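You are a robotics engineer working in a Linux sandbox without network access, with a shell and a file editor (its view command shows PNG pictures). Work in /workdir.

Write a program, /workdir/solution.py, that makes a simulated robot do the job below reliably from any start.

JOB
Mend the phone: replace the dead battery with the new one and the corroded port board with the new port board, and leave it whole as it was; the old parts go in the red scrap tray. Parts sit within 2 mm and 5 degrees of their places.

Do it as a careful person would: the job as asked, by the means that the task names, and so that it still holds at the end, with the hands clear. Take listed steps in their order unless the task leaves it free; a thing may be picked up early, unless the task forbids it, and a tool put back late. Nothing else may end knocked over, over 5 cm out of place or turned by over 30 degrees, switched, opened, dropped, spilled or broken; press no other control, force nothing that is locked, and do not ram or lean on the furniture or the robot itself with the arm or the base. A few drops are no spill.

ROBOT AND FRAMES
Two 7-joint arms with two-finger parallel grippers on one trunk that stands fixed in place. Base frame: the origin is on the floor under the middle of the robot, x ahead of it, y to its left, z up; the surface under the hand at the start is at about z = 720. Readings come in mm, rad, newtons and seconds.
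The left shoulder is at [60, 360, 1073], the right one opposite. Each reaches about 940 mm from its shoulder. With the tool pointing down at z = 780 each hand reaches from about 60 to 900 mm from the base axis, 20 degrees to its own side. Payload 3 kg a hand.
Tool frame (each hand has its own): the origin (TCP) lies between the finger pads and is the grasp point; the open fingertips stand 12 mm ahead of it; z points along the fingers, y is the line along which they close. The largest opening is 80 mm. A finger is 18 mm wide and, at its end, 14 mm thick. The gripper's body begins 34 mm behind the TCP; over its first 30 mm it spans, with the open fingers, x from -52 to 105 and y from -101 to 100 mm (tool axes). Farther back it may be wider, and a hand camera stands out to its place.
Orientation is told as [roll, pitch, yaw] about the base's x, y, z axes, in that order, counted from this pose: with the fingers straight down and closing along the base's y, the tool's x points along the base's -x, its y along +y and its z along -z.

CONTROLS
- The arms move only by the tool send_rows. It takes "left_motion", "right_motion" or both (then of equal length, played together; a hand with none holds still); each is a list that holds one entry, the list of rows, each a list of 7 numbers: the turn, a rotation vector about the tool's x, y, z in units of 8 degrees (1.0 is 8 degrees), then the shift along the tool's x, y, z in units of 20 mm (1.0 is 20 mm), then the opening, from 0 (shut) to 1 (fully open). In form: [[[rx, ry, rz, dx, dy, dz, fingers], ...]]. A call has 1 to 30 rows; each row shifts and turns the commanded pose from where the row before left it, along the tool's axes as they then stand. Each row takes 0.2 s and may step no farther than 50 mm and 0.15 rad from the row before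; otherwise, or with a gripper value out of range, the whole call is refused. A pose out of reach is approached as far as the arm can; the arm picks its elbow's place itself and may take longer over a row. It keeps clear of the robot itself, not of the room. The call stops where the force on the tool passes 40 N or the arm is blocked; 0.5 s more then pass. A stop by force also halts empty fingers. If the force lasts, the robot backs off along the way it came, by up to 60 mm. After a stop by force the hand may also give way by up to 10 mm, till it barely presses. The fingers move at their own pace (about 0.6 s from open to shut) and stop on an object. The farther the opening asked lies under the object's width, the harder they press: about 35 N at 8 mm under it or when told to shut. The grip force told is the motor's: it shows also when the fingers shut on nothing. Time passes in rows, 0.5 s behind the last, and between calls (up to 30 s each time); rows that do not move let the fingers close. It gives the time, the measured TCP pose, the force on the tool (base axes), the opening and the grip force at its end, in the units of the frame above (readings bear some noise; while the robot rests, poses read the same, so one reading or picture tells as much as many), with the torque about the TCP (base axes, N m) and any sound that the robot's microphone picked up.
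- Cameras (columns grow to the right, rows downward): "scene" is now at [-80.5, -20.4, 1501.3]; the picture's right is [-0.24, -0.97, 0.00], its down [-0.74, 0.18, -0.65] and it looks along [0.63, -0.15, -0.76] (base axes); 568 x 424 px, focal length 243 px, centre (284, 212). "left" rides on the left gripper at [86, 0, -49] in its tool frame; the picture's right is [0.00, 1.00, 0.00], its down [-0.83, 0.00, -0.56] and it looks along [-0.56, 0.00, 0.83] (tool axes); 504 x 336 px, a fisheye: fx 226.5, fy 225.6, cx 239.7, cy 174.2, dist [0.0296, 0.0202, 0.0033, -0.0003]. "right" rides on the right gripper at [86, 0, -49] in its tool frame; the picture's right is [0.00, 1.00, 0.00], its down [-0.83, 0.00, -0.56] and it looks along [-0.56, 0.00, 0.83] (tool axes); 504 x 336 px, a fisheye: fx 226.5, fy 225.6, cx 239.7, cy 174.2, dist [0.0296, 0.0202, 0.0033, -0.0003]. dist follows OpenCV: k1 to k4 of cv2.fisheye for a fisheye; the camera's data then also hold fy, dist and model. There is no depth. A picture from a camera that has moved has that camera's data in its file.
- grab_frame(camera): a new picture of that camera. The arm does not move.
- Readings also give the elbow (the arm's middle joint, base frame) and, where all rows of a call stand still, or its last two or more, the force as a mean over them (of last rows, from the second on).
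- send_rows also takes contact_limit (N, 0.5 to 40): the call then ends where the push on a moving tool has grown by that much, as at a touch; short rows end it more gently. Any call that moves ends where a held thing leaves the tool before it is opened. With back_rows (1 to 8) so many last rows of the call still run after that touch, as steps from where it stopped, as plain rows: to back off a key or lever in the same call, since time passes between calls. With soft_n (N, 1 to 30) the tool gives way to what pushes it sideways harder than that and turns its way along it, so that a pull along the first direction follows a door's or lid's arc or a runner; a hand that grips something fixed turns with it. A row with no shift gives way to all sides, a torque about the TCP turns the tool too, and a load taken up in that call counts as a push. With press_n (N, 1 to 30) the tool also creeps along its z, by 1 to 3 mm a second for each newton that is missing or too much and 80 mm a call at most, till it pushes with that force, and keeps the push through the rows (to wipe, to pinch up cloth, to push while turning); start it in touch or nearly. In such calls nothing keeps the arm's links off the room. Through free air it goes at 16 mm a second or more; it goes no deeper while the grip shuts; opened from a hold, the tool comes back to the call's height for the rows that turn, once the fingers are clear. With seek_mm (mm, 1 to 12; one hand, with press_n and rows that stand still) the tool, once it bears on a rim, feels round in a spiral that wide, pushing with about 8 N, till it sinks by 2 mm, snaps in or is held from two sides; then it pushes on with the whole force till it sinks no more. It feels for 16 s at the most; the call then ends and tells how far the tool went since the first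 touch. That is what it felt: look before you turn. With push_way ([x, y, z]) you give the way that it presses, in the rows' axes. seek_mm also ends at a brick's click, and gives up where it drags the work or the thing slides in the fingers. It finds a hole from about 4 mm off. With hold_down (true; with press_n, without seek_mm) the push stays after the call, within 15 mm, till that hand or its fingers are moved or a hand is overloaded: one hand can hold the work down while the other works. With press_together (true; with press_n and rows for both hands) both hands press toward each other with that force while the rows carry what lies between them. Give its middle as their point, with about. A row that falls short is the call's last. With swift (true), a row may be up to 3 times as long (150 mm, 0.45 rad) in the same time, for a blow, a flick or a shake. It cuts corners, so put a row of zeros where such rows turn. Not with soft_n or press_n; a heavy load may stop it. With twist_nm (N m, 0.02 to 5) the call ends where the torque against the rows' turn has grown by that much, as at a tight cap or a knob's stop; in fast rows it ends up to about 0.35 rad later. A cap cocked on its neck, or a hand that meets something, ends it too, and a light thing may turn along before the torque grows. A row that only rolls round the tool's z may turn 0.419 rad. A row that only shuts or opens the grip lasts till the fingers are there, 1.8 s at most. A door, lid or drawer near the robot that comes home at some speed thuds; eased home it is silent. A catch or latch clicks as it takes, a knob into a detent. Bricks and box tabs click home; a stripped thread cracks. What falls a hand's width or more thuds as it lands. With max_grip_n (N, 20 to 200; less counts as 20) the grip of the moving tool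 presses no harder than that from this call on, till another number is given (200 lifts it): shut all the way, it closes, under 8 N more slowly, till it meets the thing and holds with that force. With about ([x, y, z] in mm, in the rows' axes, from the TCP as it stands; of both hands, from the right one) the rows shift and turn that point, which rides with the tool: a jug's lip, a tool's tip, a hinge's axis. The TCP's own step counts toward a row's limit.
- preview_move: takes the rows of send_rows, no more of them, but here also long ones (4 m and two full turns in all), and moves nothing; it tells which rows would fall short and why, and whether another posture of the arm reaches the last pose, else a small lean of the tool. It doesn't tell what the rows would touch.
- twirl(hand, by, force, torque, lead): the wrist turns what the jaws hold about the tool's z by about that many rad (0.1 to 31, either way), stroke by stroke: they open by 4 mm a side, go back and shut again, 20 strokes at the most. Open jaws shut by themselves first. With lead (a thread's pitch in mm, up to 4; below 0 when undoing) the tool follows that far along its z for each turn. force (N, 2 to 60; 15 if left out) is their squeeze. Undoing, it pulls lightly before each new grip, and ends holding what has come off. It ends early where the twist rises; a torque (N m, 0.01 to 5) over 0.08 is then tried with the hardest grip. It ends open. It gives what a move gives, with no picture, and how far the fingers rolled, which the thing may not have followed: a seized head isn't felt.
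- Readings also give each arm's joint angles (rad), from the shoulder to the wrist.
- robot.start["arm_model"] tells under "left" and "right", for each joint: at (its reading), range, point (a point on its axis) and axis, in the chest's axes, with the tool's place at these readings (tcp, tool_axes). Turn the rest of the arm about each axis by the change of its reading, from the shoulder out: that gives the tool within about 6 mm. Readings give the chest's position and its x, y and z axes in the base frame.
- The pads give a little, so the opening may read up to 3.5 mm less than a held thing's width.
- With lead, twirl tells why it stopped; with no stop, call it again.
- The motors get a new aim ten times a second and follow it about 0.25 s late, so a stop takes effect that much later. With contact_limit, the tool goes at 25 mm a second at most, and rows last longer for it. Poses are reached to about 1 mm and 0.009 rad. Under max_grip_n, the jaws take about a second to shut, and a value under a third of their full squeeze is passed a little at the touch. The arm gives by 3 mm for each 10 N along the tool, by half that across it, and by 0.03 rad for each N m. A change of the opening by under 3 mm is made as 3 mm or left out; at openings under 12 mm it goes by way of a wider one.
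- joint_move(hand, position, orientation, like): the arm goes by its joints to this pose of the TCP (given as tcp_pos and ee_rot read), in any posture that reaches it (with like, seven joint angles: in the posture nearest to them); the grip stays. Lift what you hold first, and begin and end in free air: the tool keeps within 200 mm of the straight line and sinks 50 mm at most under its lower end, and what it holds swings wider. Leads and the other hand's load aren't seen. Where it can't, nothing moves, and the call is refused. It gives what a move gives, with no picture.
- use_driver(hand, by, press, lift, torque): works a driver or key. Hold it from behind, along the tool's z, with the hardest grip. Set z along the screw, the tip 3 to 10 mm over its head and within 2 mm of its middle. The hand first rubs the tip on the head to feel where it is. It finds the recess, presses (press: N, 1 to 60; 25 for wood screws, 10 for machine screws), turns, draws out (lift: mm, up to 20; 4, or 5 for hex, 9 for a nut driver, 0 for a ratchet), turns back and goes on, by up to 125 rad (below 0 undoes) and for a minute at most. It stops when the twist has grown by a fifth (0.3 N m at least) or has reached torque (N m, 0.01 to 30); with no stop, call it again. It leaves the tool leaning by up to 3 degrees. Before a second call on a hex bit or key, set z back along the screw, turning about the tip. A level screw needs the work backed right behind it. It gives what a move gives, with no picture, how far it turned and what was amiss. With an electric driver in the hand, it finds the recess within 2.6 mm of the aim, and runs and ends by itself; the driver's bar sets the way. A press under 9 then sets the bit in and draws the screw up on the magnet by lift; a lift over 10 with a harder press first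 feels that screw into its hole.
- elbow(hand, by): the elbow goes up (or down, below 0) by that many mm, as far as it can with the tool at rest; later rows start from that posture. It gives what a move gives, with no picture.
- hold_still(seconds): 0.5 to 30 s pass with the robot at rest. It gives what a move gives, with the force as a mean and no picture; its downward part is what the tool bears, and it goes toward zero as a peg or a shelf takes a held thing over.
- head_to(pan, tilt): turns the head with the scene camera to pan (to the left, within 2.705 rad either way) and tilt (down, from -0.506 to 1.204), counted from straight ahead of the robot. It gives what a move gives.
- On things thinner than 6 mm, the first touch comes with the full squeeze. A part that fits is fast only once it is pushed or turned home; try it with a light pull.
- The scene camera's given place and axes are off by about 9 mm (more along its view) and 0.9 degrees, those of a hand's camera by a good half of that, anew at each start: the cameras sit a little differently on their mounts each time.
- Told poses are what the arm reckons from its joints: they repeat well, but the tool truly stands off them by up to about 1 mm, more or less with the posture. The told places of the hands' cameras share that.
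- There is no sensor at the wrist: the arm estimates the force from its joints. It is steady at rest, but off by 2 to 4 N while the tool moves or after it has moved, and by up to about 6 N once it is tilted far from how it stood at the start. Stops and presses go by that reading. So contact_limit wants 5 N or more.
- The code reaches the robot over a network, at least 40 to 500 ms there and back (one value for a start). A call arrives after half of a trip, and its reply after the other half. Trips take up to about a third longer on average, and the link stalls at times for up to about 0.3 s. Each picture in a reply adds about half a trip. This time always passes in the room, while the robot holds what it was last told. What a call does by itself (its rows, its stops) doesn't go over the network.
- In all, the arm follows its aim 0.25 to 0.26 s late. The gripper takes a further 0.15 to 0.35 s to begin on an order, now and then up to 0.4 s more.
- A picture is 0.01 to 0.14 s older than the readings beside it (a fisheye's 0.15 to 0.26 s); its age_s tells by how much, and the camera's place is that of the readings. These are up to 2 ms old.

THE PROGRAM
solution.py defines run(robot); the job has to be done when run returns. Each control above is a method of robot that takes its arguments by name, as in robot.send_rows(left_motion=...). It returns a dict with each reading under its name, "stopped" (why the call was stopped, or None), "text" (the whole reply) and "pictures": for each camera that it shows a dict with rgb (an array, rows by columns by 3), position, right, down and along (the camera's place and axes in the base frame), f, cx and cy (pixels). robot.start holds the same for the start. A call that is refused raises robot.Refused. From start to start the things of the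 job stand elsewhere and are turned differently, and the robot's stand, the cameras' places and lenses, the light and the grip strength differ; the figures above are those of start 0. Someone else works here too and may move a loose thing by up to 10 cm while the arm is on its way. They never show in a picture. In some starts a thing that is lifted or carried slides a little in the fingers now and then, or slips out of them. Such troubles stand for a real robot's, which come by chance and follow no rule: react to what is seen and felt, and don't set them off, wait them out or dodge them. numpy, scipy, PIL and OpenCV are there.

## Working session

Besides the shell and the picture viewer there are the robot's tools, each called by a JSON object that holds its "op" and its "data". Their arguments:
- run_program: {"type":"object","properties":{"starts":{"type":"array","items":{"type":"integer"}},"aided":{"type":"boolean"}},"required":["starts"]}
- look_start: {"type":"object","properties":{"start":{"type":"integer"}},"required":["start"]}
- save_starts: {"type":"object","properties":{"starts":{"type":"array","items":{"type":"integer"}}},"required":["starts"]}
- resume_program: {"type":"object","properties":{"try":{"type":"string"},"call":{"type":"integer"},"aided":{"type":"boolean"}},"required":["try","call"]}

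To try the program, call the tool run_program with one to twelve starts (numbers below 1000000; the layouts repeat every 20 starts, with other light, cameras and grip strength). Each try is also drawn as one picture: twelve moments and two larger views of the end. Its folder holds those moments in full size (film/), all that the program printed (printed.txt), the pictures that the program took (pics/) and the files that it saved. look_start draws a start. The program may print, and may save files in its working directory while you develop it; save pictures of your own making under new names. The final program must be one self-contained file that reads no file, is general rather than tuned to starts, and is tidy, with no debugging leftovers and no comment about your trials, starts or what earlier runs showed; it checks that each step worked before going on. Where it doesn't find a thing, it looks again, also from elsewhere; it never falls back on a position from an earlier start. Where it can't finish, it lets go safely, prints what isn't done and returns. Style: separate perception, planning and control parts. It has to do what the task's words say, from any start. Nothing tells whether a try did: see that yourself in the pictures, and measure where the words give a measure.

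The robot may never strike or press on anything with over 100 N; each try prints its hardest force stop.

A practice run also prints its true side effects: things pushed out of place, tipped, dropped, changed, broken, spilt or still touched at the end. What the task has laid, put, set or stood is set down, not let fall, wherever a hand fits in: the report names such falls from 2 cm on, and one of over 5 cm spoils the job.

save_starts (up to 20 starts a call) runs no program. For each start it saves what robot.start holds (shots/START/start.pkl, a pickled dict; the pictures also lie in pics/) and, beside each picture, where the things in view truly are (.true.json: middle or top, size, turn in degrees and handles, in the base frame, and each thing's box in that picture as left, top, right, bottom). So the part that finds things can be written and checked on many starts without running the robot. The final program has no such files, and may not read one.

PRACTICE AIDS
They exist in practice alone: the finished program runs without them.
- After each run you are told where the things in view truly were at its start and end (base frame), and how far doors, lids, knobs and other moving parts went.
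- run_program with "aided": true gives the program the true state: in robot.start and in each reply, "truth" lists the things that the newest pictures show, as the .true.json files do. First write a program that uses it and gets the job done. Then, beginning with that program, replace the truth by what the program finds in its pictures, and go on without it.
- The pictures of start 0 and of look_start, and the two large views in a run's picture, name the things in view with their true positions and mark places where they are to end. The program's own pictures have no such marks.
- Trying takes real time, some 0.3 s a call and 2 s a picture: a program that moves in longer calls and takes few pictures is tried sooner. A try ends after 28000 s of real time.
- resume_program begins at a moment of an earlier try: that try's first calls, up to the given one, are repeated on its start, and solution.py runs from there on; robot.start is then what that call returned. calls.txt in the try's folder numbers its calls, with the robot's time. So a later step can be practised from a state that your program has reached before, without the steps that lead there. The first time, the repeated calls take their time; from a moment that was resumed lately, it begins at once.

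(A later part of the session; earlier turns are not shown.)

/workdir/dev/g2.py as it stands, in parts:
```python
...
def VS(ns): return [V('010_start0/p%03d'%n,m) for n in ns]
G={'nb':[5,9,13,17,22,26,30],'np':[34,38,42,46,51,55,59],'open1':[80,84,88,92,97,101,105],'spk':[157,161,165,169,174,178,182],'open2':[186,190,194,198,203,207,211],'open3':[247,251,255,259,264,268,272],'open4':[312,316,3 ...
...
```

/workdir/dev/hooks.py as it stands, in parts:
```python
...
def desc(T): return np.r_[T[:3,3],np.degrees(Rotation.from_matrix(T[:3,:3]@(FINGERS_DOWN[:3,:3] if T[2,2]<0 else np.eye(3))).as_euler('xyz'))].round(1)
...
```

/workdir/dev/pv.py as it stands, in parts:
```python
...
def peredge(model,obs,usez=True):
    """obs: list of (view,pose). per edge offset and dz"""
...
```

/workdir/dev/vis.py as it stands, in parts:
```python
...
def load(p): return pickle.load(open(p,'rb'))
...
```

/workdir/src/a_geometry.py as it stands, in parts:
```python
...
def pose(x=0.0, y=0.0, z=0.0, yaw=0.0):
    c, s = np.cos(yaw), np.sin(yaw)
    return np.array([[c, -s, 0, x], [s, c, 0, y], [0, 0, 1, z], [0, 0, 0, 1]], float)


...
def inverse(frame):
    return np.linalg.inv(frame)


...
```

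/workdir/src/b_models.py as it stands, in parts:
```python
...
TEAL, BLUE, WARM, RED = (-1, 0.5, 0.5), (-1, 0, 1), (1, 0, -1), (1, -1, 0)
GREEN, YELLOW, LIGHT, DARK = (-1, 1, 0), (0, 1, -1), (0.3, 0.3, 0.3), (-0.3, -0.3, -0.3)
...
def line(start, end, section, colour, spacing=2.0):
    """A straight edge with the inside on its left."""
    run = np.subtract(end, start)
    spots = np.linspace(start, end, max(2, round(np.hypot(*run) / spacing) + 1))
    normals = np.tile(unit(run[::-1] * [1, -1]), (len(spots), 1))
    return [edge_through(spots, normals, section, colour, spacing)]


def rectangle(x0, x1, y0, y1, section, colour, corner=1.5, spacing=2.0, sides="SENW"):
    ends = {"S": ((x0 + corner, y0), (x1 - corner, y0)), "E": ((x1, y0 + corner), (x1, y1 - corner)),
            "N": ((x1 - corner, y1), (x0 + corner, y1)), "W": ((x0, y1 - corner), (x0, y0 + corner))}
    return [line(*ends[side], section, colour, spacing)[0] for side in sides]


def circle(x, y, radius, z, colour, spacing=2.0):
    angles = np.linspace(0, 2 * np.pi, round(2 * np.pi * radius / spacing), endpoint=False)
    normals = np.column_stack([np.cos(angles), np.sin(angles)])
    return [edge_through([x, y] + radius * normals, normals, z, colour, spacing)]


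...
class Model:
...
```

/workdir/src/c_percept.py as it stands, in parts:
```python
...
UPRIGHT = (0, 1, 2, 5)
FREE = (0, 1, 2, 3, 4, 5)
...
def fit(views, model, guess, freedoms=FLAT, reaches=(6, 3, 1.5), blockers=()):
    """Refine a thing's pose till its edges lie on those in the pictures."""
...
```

View /workdir/my/a.png

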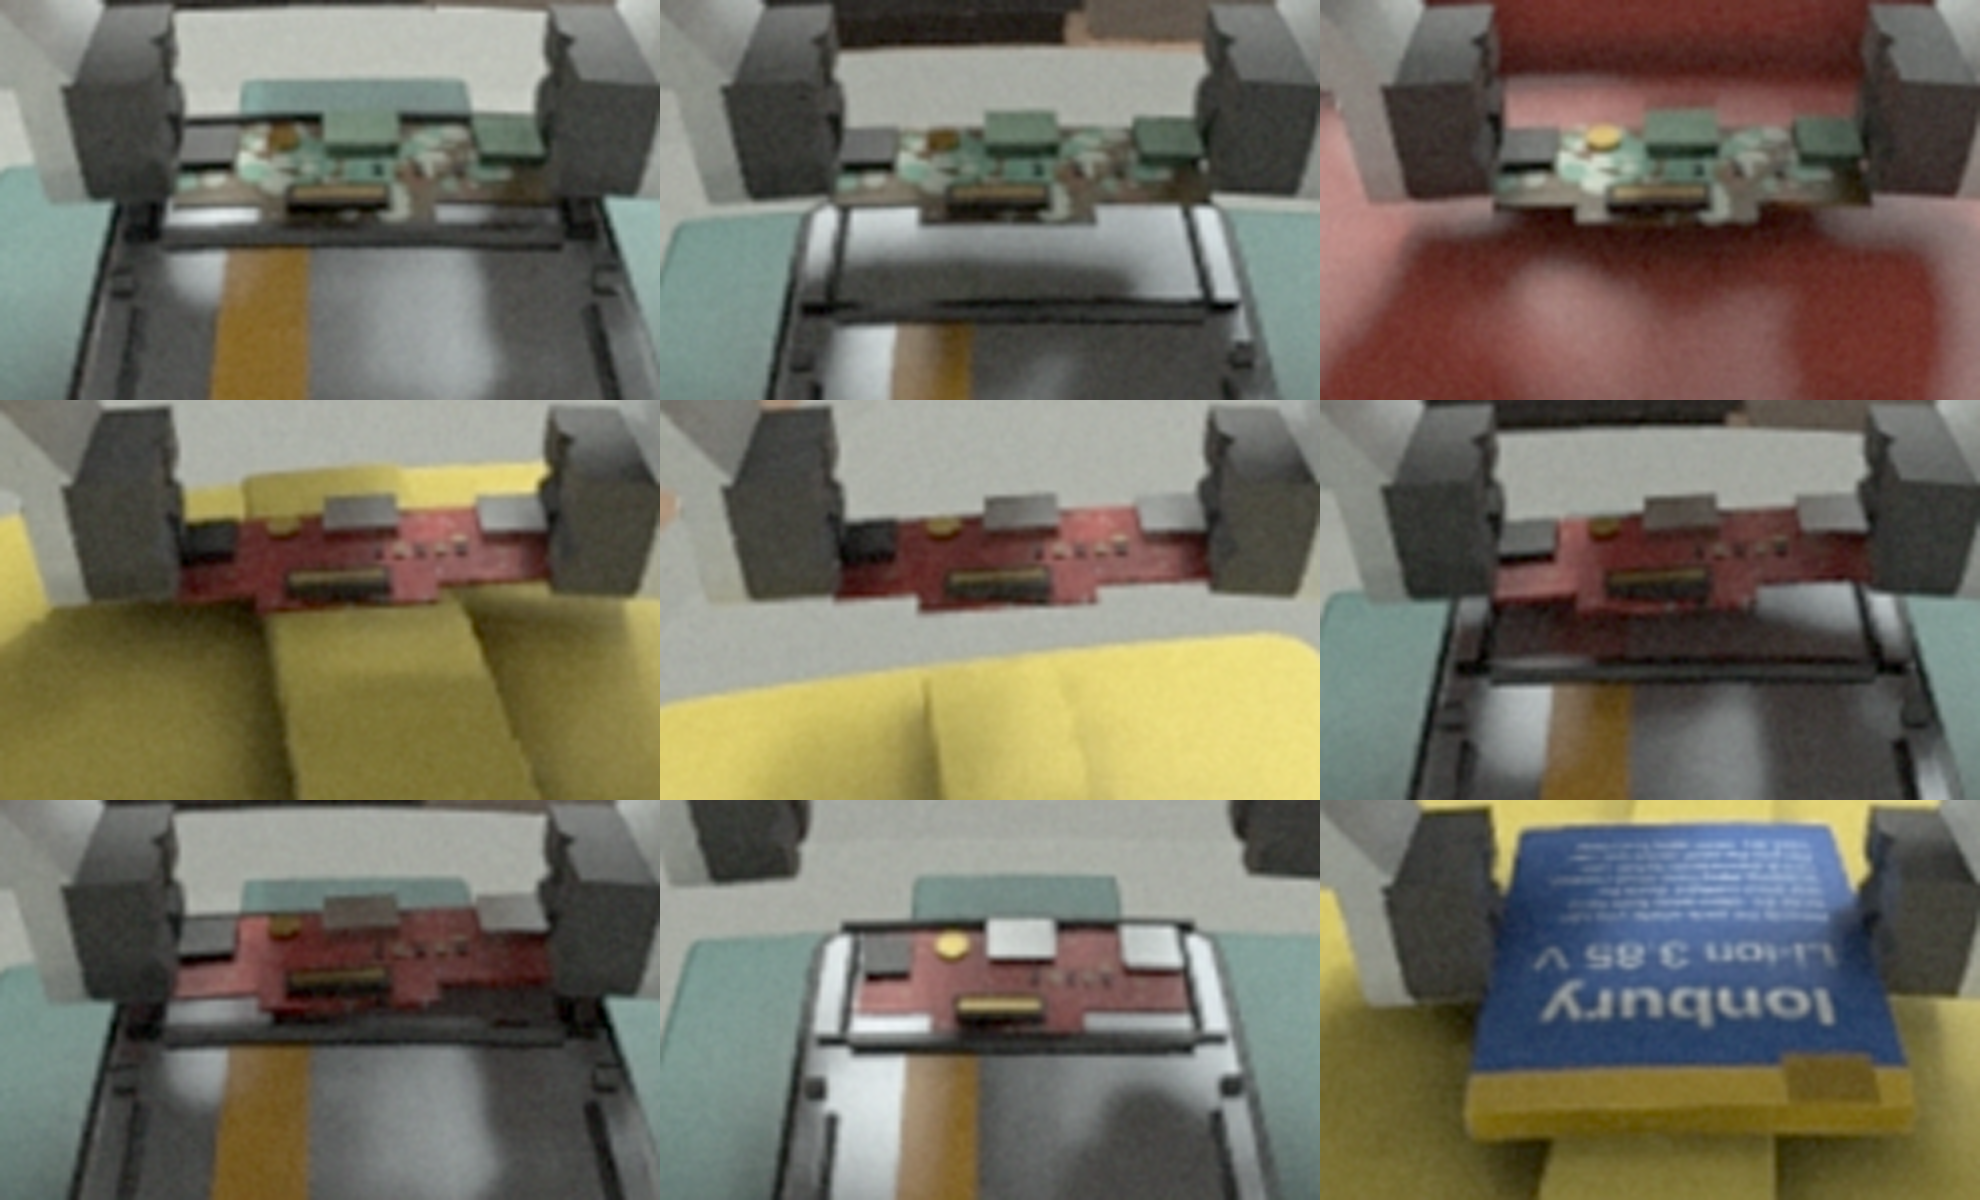

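```bash
cd /workdir/dev && cat > g9.py <<'E'
from g2 import *
ACROSS = np.array([[0.0, 1, 0, 0], [1, 0, 0, 0], [0, 0, -1, 0], [0, 0, 0, 1]])
PH=pose(609.4,-17.6,720.1,np.radians(180.05))
B=[(0,0),(0,1.0)]
def mk(S,S2):
  return Model('nb',(44,19,3.3), line((21, 6.2), (13.5, 6.2), B, RED, 1.5)+line((-9.5, 6.2), (-21, 6.2), B, RED, 1.5)
    + line((-13, -9.2), (-6.5, -9.2), B, RED, 1.5) + line((5.5, -9.2), (14, -9.2), B, RED, 1.5)
    + rectangle(-21.9, 21.9, 1, 6.3, B, RED, 1, 1, "EW")+ rectangle(-8.2, 12.3, 6.2, 9.5, B, RED, 1, .7, "EW")
    + rectangle(-21.8, -14.3, -8.4, 0, S, GREEN, 1, 1.5, "EN")
    + rectangle(-5.1, 4.2, -9.5, -2, S, GREEN, 1, 1.5, "ENW")
    + rectangle(14.9, 21.5, -6.4, 0.6, S2, GREEN, 1, 1.5, "NW")+circle(9.1,-5.3,2,1.8,YELLOW,1.5)+rectangle(-2.5,8,6.3,8.3,2.4,YELLOW,1,1.5,'NS'))
for S in (3.3,[(0,1),(0,3.3)]):
    mm=mk(S,[(0,1),(0,2.8)])
    NP=fit(VS(G['np']),mm,pose(409.7,-91.5,730,np.radians(-160))).pose
    IP=fit(VS(G['open4']),mm,PH@pose(0,-49,35.5)).pose; print(desc(NP),desc(inverse(PH)@IP))
    peredge(mm,[(v,NP) for v in VS(G['np'])]); print(); peredge(mm,[(v,IP) for v in VS(G['open4'])])
    for v in VS(G['np']): s=fit([v],mm,NP,UPRIGHT); f=fit([v],mm,NP,FREE); print('   ',desc(inverse(NP)@s.pose),round(s.score,2),desc(inverse(NP)@f.pose))
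    vs=VS((278,280,284,286)); held=inverse(vs[0].tool)@NP
    for v in vs:
        s=fit([v],mm,v.tool@held,(0,1,2,3,4)); print('  H ',desc(inverse(v.tool@held)@s.pose),round(s.score,2))
E
python3 g9.py
```

```text
[ 409.59  -91.54  730.      0.      0.   -159.9 ] [  0.14 -49.14  35.5    0.     0.    -0.1 ]
[17.2  6.2  1. ] [0. 1.] off,dz [0.08 0.05] n 42 res 0.18 -> 0.22
[-15.2   6.2   1. ] [0. 1.] off,dz [ 0.09 -0.04] n 63 res 0.22 -> 0.18
[-9.8 -9.2  1. ] [ 0. -1.] off,dz [ 0.06 -0.32] n 34 res 0.50 -> 0.32
[ 9.8 -9.2  1. ] [ 0. -1.] off,dz [-0.    0.08] n 48 res 0.25 -> 0.27
[21.9  3.6  1. ] [ 1. -0.] off,dz [-0.27  0.21] n 28 res 0.47 -> 0.24
[-21.9   3.6   1. ] [-1. -0.] off,dz [0.19 0.26] n 28 res 0.40 -> 0.30
[12.3  7.8  1. ] [ 1. -0.] off,dz [-0.41  0.52] n 21 res 0.73 -> 0.30
[-8.2  7.8  1. ] [-1. -0.] off,dz [-0.12  0.46] n 21 res 0.23 -> 0.15
[-14.3  -4.2   3.3] [ 1. -0.] off,dz [ 0.24 -0.19] n 35 res 0.52 -> 0.29
[-18.    0.    3.3] [0. 1.] off,dz [ 0.1  -0.38] n 35 res 0.48 -> 0.36
[ 4.2 -5.8  3.3] [ 1. -0.] off,dz [ 0.12 -0.24] n 35 res 0.28 -> 0.34
[-0.4 -2.   3.3] [0. 1.] off,dz [ 0.19 -1.07] n 42 res 0.42 -> 0.26
[-5.1 -5.8  3.3] [-1. -0.] off,dz [-0.06 -0.21] n 35 res 0.25 -> 0.15
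[18.2  0.6  2.8] [0. 1.] off,dz [ 0.05 -0.02] n 28 res 0.17 -> 0.15
[14.9 -2.9  2.8] [-1. -0.] off,dz [0.17 0.64] n 28 res 0.43 -> 0.18
[ 9.1 -5.3  1.8] ring off,dz [-0.08  0.38  0.19  0.19] n 54 res 0.35 -> 0.33
[2.8 8.3 2.4] [0. 1.] off,dz [-0.52 -0.51] n 40 res 0.71 -> 0.13
[2.8 6.3 2.4] [ 0. -1.] off,dz [0.11 0.45] n 49 res 0.34 -> 0.21

[17.2  6.2  1. ] [0. 1.] off,dz [0.1  0.68] n 42 res 0.36 -> 0.15
[-15.2   6.2   1. ] [0. 1.] off,dz [0.09 0.67] n 63 res 0.34 -> 0.21
[-9.8 -9.2  1. ] [ 0. -1.] off,dz [-0.12  0.68] n 34 res 0.28 -> 0.29
[ 9.8 -9.2  1. ] [ 0. -1.] off,dz [-0.13  1.12] n 49 res 0.52 -> 0.31
[21.9  3.6  1. ] [ 1. -0.] off,dz [-0.33  0.79] n 28 res 0.40 -> 0.24
[-21.9   3.6   1. ] [-1. -0.] off,dz [0.53 0.76] n 28 res 1.18 -> 0.16
[12.3  7.8  1. ] [ 1. -0.] off,dz [-0.75  0.88] n 21 res 1.12 -> 0.07
[-8.2  7.8  1. ] [-1. -0.] off,dz [-0.03  0.49] n 21 res 0.34 -> 0.15
[-14.3  -4.2   3.3] [ 1. -0.] off,dz [ 0.22 -0.19] n 35 res 0.39 -> 0.13
[-18.    0.    3.3] [0. 1.] off,dz [ 0.16 -0.48] n 35 res 0.48 -> 0.29
[ 4.2 -5.8  3.3] [ 1. -0.] off,dz [ 0.17 -0.12] n 35 res 0.25 -> 0.20
[-0.4 -2.   3.3] [0. 1.] off,dz [ 0.22 -0.76] n 42 res 0.74 -> 0.18
[-5.1 -5.8  3.3] [-1. -0.] off,dz [ 0.06 -0.03] n 34 res 0.20 -> 0.13
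[18.2  0.6  2.8] [0. 1.] off,dz [0.23 0.6 ] n 28 res 0.40 -> 0.15
[14.9 -2.9  2.8] [-1. -0.] off,dz [0.25 0.77] n 28 res 0.37 -> 0.27
[ 9.1 -5.3  1.8] ring off,dz [0.   0.74 0.02 0.17] n 52 res 0.55 -> 0.19
[2.8 8.3 2.4] [0. 1.] off,dz [-0.26  0.18] n 49 res 0.50 -> 0.11
[2.8 6.3 2.4] [ 0. -1.] off,dz [0.06 0.91] n 49 res 0.40 -> 0.21
    [ 0.01 -1.64 -1.72  0.    0.   -0.5 ] 0.87 [-0.02 -1.11 -1.25  1.02 -2.14  1.37]
    [-0.04 -0.25 -0.73  0.    0.   -0.05] 0.9 [-0.04 -0.15 -0.54  0.99 -0.15 -0.02]
    [-0.15 -0.09  0.71  0.    0.   -0.06] 0.93 [-0.13 -0.09  0.67  0.22 -0.04 -0.06]
    [ 0.06  0.01 -0.16  0.    0.    0.04] 0.92 [-0.17 -0.14  0.36 -1.41  0.77  0.19]
    [-1.54 -0.74 -1.93  0.    0.   -0.4 ] 0.91 [ 0.03  0.12 -0.09  2.13 -1.66  0.31]
    [-0.63  0.99 -1.36  0.    0.    0.4 ] 0.9 [-0.88  1.23 -1.82  1.6   1.34  0.97]
    [-0.22 -0.09 -0.54  0.    0.    0.32] 0.99 [-0.23 -0.01 -0.52  2.83 -0.    0.17]
  H  [-1.   -0.22  1.2   1.41  3.6   0.06] 0.9
  H  [-0.97 -0.34  1.11  1.47  3.25  0.04] 0.9
  H  [-0.97 -0.24  1.19  2.18  2.94  0.05] 0.84
  H  [-0.95  0.24  1.63  0.89  2.49  0.01] 0.85
[ 409.66  -91.46  730.      0.      0.   -159.82] [ -0.03 -49.21  35.5    0.     0.     0.05]
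[17.2  6.2  1. ] [0. 1.] off,dz [0.1  0.05] n 42 res 0.20 -> 0.22
[-15.2   6.2   1. ] [0. 1.] off,dz [ 0.15 -0.04] n 63 res 0.31 -> 0.18
[-9.8 -9.2  1. ] [ 0. -1.] off,dz [-0.01 -0.33] n 34 res 0.44 -> 0.33
[ 9.8 -9.2  1. ] [ 0. -1.] off,dz [-0.03  0.07] n 48 res 0.26 -> 0.29
[21.9  3.6  1. ] [ 1. -0.] off,dz [-0.17  0.22] n 28 res 0.34 -> 0.24
[-21.9   3.6   1. ] [-1. -0.] off,dz [0.09 0.25] n 28 res 0.32 -> 0.30
[12.3  7.8  1. ] [ 1. -0.] off,dz [-0.3   0.53] n 21 res 0.70 -> 0.30
[-8.2  7.8  1. ] [-1. -0.] off,dz [-0.23  0.45] n 21 res 0.14 -> 0.16
[-14.3  -4.2   3.3] [ 1. -0.] off,dz [-0.11  1.15] n 35 res 0.76 -> 0.26
[-18.    0.    3.3] [0. 1.] off,dz [-0.22  1.25] n 35 res 0.66 -> 0.26
[ 4.2 -5.8  3.3] [ 1. -0.] off,dz [-0.18  0.78] n 35 res 0.48 -> 0.24
[-0.4 -2.   3.3] [0. 1.] off,dz [-0.1   0.57] n 42 res 0.32 -> 0.17
[-5.1 -5.8  3.3] [-1. -0.] off,dz [-0.54  0.8 ] n 35 res 0.51 -> 0.24
[18.2  0.6  2.8] [0. 1.] off,dz [ 0.06 -0.02] n 28 res 0.17 -> 0.15
[14.9 -2.9  2.8] [-1. -0.] off,dz [0.08 0.64] n 28 res 0.39 -> 0.17
[ 9.1 -5.3  1.8] ring off,dz [-0.09  0.38  0.28  0.21] n 54 res 0.41 -> 0.30
[2.8 8.3 2.4] [0. 1.] off,dz [-0.48 -0.51] n 40 res 0.65 -> 0.14
[2.8 6.3 2.4] [ 0. -1.] off,dz [0.07 0.45] n 49 res 0.28 -> 0.21

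[17.2  6.2  1. ] [0. 1.] off,dz [0.13 0.69] n 42 res 0.35 -> 0.14
[-15.2   6.2   1. ] [0. 1.] off,dz [0.19 0.67] n 63 res 0.27 -> 0.21
[-9.8 -9.2  1. ] [ 0. -1.] off,dz [-0.21  0.73] n 35 res 0.39 -> 0.30
[ 9.8 -9.2  1. ] [ 0. -1.] off,dz [-0.17  1.13] n 49 res 0.51 -> 0.29
[21.9  3.6  1. ] [ 1. -0.] off,dz [-0.14  0.78] n 28 res 0.49 -> 0.23
[-21.9   3.6   1. ] [-1. -0.] off,dz [0.34 0.77] n 28 res 0.98 -> 0.16
[12.3  7.8  1. ] [ 1. -0.] off,dz [-0.55  0.88] n 21 res 0.78 -> 0.07
[-8.2  7.8  1. ] [-1. -0.] off,dz [-0.24  0.47] n 21 res 0.54 -> 0.14
[-14.3  -4.2   3.3] [ 1. -0.] off,dz [-0.06  1.24] n 35 res 0.79 -> 0.31
[-18.    0.    3.3] [0. 1.] off,dz [0.19 1.7 ] n 35 res 0.71 -> 0.40
[ 4.2 -5.8  3.3] [ 1. -0.] off,dz [-0.12  1.1 ] n 35 res 0.88 -> 0.33
[-0.4 -2.   3.3] [0. 1.] off,dz [0.14 1.31] n 42 res 0.59 -> 0.28
[-5.1 -5.8  3.3] [-1. -0.] off,dz [-0.48  0.9 ] n 34 res 0.43 -> 0.17
[18.2  0.6  2.8] [0. 1.] off,dz [0.25 0.63] n 28 res 0.43 -> 0.19
[14.9 -2.9  2.8] [-1. -0.] off,dz [0.07 0.76] n 28 res 0.57 -> 0.27
[ 9.1 -5.3  1.8] ring off,dz [-0.01  0.72  0.17  0.21] n 52 res 0.48 -> 0.16
[2.8 8.3 2.4] [0. 1.] off,dz [-0.2   0.18] n 49 res 0.43 -> 0.12
[2.8 6.3 2.4] [ 0. -1.] off,dz [0.01 0.91] n 49 res 0.41 -> 0.21
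    [-0.02 -0.37 -0.33  0.    0.   -0.05] 0.85 [-0.03  0.01 -0.07  1.35 -0.66  0.27]
    [-0.02 -0.01  0.14  0.    0.    0.44] 0.96 [ 0.01  0.19  0.59  1.66  2.8  -0.57]
    [-0.01 -0.07  0.74  0.    0.   -0.1 ] 0.93 [-0.19 -0.06  0.99 -0.08  0.31 -0.11]
    [ 0.22  0.06 -0.23  0.    0.   -0.03] 0.87 [-0.09 -0.15  0.52 -1.85  1.09  0.19]
    [-0.8  -0.43 -0.93  0.    0.    0.19] 0.9 [-0.15 -0.03 -0.14  1.08 -0.61  0.31]
    [-0.52  0.57 -0.35  0.    0.    0.25] 0.93 [-0.64  0.8  -0.86  0.02  1.01  0.69]
    [-0.1  -0.11  0.17  0.    0.    0.12] 0.96 [-0.13 -0.15  0.19 -1.26  0.21  0.17]
  H  [-0.92  0.44  1.71  1.53  3.74  0.05] 0.81
  H  [-1.    1.63  2.55  1.99  3.68  0.04] 0.79
  H  [-1.09  1.8   2.63  2.7   3.23  0.05] 0.76
  H  [-0.96  1.61  2.6   1.43  2.75  0.02] 0.84
```

```bash
cd /workdir/dev && python3 - <<'E'
from g4 import *
for n in range(20):
    s=load('/workdir/shots/%d/start.pkl'%n); print(n,np.array(s['left_tcp_pos']),np.array(s['right_tcp_pos']),np.array(s['right_ee_rot']),np.array(s['right_joint angles']),s['pictures']['scene']['position'],s['pictures']['scene']['f'])
E
grep -n "heard\|snap" -r ../runs/010_start0/log.txt | head; sed -n 358,372p ../runs/010_start0/log.txt; sed -n 425,446p ../runs/010_start0/log.txt; head -c 600 ../runs/010_start0/calls.txt
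```

```text
0 [ 506.3  156.6 1020.6] [ 477.2 -202.  1037.3] [-0.  0.  0.] [ 0.2  -0.27  0.16  2.45  0.05  0.96  0.32] [ -80.5  -20.4 1501.3] 243.0
1 [ 405.2   68.  1071.7] [ 505.9 -325.9 1001.5] [-0.  0.  0.] [-0.   -0.21  0.08  2.5   0.02  0.85  0.06] [ -80.4  -16.1 1500.2] 240.9
2 [578.8 244.7 973.4] [ 586.1 -335.7 1049.2] [0. 0. 0.] [ 0.02 -0.04  0.03  2.17  0.    1.01  0.04] [ -79.8   -2.5 1499. ] 254.0
3 [637.6 237.4 992.1] [ 456.1 -290.7 1046.7] [0. 0. 0.] [ 0.09 -0.42  0.08  2.57  0.04  0.99  0.14] [ -80.1   -0.6 1498.6] 261.6
4 [ 606.2  154.2 1034.4] [ 498.9 -301.6  998.7] [0. 0. 0.] [ 0.05 -0.22  0.08  2.51  0.02  0.84  0.11] [ -79.1  -12.2 1501. ] 252.7
5 [515.  128.4 971. ] [ 551.3 -258.1  980.8] [0. 0. 0.] [ 0.13 -0.02  0.07  2.34  0.    0.82  0.2 ] [ -75.8   -5.  1504.9] 211.6
6 [ 635.5  191.1 1021.9] [ 585.1 -254.2 1064.6] [0. 0. 0.] [ 0.12 -0.03  0.08  2.12  0.    1.05  0.2 ] [ -80.    -1.4 1498.7] 228.5
7 [579.2 262.5 996. ] [ 534.6 -234.9  994.6] [ 0.  0. -0.] [ 0.17 -0.07  0.09  2.36  0.01  0.85  0.25] [ -70.8    7.3 1513.4] 229.4
8 [ 531.5  194.6 1069.1] [ 595.9 -279.3  965.9] [-0.  0.  0.] [ 0.1   0.12  0.05  2.21 -0.01  0.81  0.15] [ -77.2   -2.5 1502.6] 258.2
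9 [ 482.8  184.5 1069.2] [ 514.6 -250.3 1037.9] [0. 0. 0.] [ 0.12 -0.2   0.12  2.38  0.03  0.96  0.21] [ -83.8  -19.4 1496.8] 265.0
10 [ 629.   185.8 1031.2] [ 439.5 -268.1 1016.9] [0. 0. 0.] [ 0.14 -0.41  0.1   2.65  0.05  0.91  0.2 ] [ -76.6  -17.6 1506.1] 243.9
11 [ 612.9  203.5 1027.3] [ 542.2 -303.2 1062.2] [0. 0. 0.] [ 0.03 -0.17  0.08  2.29  0.02  1.02  0.1 ] [ -98.1  -40.2 1490.6] 241.4
12 [ 605.1  161.6 1051.1] [ 563.3 -303.5 1015.2] [0. 0. 0.] [ 0.08 -0.06  0.03  2.29  0.    0.91  0.11] [ -78.4  -16.4 1503. ] 251.5
13 [ 520.8  204.2 1033.2] [ 563.4 -305.9 1039.2] [0. 0. 0.] [ 0.05 -0.09  0.05  2.26  0.01  0.97  0.1 ] [ -81.7   -1.  1496.4] 253.7
14 [ 544.3  261.5 1036.3] [ 537.  -220.9 1028.9] [0. 0. 0.] [ 0.19 -0.1   0.09  2.3   0.01  0.94  0.27] [ -77.5   -9.6 1502.8] 257.6
15 [659.2 189.3 985.5] [ 467.9 -214.3  989.2] [0. 0. 0.] [ 0.19 -0.23  0.15  2.55  0.05  0.82  0.31] [ -76.2   -2.7 1492.2] 213.5
16 [ 407.    54.4 1058.6] [ 458.8 -392.6  998.2] [ 0. -0.  0.] [-0.13 -0.35  0.04  2.64  0.02  0.84 -0.1 ] [ -81.   -25.2 1502.5] 218.7
17 [569.4 191.3 987.7] [ 498.9 -361.1 1053.7] [0. 0. 0.] [-0.01 -0.31  0.01  2.45  0.    1.   -0.01] [ -80.5  -15.3 1499.9] 222.1
18 [ 565.6  158.4 1073.6] [ 573.5 -307.6 1069.5] [0. 0. 0.] [ 0.06 -0.09  0.04  2.18  0.    1.05  0.1 ] [ -94.4   15.  1484.7] 252.4
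19 [ 659.2  223.3 1067.4] [ 517.6 -312.  1067.4] [ 0. -0. -0.] [ 0.04 -0.26  0.07  2.37  0.02  1.03  0.09] [ -80.5  -14.5 1499.7] 231.8
369:369 t528 r n1 [609.3  31.8 773.6] [-0.2 -0.1 90.2] o19.3 g0 F[-2.7 -0.8 13.4]  snap 
404:404 t574 r n1 [609.3 -12.1 773.8] [-0.1 -0.1 90.2] o19.4 g0 F[-2.9  1.  12.5]  snap 
443:443 t623 r n1 [609.  -18.1 775.6] [-0.3 -0.2 90.3] o20.2 g0 F[-1.9 -1.4 19.2]  snap 
358 pic right put
359 t518 r n3 [610.1  31.8 790.1] [ 0.  -0.1 90.2] o19.3 g0 F[-0.9  0.4 -1.2]   
360 t519 r n2 [609.5  31.6 779.5] [ 0.   0.  90.2] o19.3 g0 F[-0.4  1.   1.1]   
361 t520 r n1 [609.5  31.4 778.1] [ 0.  -0.1 90.2] o19.3 g0 F[-0.1  0.8  1.1]   
362 t520 r n1 [609.6  31.5 779.1] [ 0.  -0.1 90.2] o19.3 g0 F[-0.3  1.   0.9]   
363 t523 r n14 [609.7  31.6 775. ] [ 0.  -0.1 90.2] o19.3 g0 F[-0.8  0.8  2.2] CL  in row 10 (right hand): changed by as much as was asked; the c
364 t524 r n1 [609.7  31.7 775. ] [ 0.  -0.1 90.2] o19.3 g0 F[-1.1  0.8  4.1]   
365 t525 r n1 [609.8  31.7 774.9] [-0.1 -0.1 90.2] o19.3 g0 F[-1.7  0.2  6.3]   
366 t526 r n1 [609.7  31.8 774.8] [-0.1 -0.1 90.1] o19.3 g0 F[-0.6 -0.4  7.7]   
367 t526 r n1 [609.7  31.9 774.7] [-0.2 -0.2 90.2] o19.3 g0 F[-2.7  0.4 11.5]   
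368 t527 r n1 [609.7  31.8 774.6] [-0.3 -0.2 90.2] o19.3 g0 F[-1.9 -0.2 12.8]   
369 t528 r n1 [609.3  31.8 773.6] [-0.2 -0.1 90.2] o19.3 g0 F[-2.7 -0.8 13.4]  snap 
370 t530 r n6 [608.3  31.4 799.6] [ 0.  -0.1 90.2] o19.3 g0 F[ 1.2  0.6 -0.9]   
371 pic right put
372 t532 r n8 [ 620.5 -160.4  799.9] [ 0.  -0.1 90.2] o61.6 g0 F[0.2 1.9 0.7]   
425 t606 r n3 [610.1 -17.4 789.7] [ 0.1  0.  90.3] o20.0 g0 F[ 0.3  0.4 -0.5]   
426 t607 r n2 [609.7 -18.1 780.1] [ 0.1  0.  90.3] o20.0 g0 F[0.2 0.8 0.8]   
427 t608 r n1 [609.7 -16.8 781.4] [ 0.1  0.  90.3] o20.0 g0 F[-0.1  0.9 -0.1]   
428 t608 r n1 [609.2 -17.6 781.4] [ 0.1  0.  90.3] o20.0 g0 F[-0.1  0.6 -0.5]   
429 t609 r n1 [608.7 -17.4 779.8] [ 0.1  0.  90.3] o20.0 g0 F[-0.3  0.7 -0.2]   
430 t610 r n1 [608.7 -17.3 781.2] [ 0.1  0.  90.3] o20.0 g0 F[-0.3  0.6 -0.4]   
431 t611 r n1 [609.8 -17.6 781. ] [ 0.1  0.  90.3] o20.0 g0 F[-0.8  0.1 -0.3]   
432 t612 r n1 [609.3 -17.5 781. ] [ 0.   0.  90.3] o20.0 g0 F[-0.6  0.1 -0.7]   
433 t615 r n14 [609.5 -17.8 776.9] [ 0.1  0.  90.3] o20.0 g0 F[0.1 0.1 0.1] CL  in row 11 (right hand): changed by as much as was asked; the c
434 t616 r n1 [609.6 -17.8 776.9] [ 0.   0.  90.3] o20.0 g0 F[-0.2 -0.2  1.8]   
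435 t616 r n1 [609.6 -17.8 776.8] [ 0.   0.  90.3] o20.0 g0 F[-1.  -0.6  4.2]   
436 t617 r n1 [609.6 -17.7 776.7] [-0.1 -0.1 90.2] o20.0 g0 F[-0.4 -1.6  7.6]   
437 t618 r n1 [609.6 -17.6 776.6] [ 0.   0.  90.3] o20.0 g0 F[-2.8 -2.   9.8]   
438 t619 r n1 [609.6 -17.7 776.6] [-0.1 -0.1 90.3] o20.0 g0 F[-1.  -0.8 11.1]   
439 t620 r n1 [609.6 -17.7 776.6] [-0.2 -0.1 90.3] o20.0 g0 F[-1.7 -1.2 13. ]   
440 t621 r n1 [609.6 -17.7 776.5] [-0.2 -0.1 90.3] o20.0 g0 F[-2.6 -1.9 15.1]   
441 t622 r n1 [609.6 -17.7 776.4] [-0.2 -0.2 90.3] o20.0 g0 F[-2.6 -0.6 16.6]   
442 t622 r n1 [609.5 -17.7 776.4] [-0.3 -0.2 90.3] o20.0 g0 F[-1.2 -1.  18.1]   
443 t623 r n1 [609.  -18.1 775.6] [-0.3 -0.2 90.3] o20.2 g0 F[-1.9 -1.4 19.2]  snap 
444 t625 r n6 [607.1 -19.5 799.9] [ 0.  -0.1 90.2] o20.0 g0 F[ 0.8  1.1 -1.5]   
445 pic right put
1 2.6 s send_rows
2 6.9 s send_rows
3 9.7 s send_rows
4 10.7 s send_rows
5 10.9 s grab_frame
6 12.0 s send_rows
7 13.1 s send_rows
8 13.9 s send_rows
9 14.1 s grab_frame
10 15.0 s send_rows
11 19.2 s send_rows
12 20.1 s send_rows
13 20.2 s grab_frame
14 21.1 s send_rows
15 23.4 s send_rows
16 24.2 s send_rows
17 24.4 s grab_frame
18 25.3 s send_rows
19 32.0 s send_rows
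20 34.5 s send_rows
21 35.5 s send_rows
22 35.7 s grab_frame
23 36.8 s send_rows
24 40.7 s send_rows
25 41.5 s send_rows
26 41.7 s grab_frame
27 42.6 s send_rows
28 44.8 s send_rows
29 45.7 s send_rows
30 45.8 s grab_frame
31 46
```

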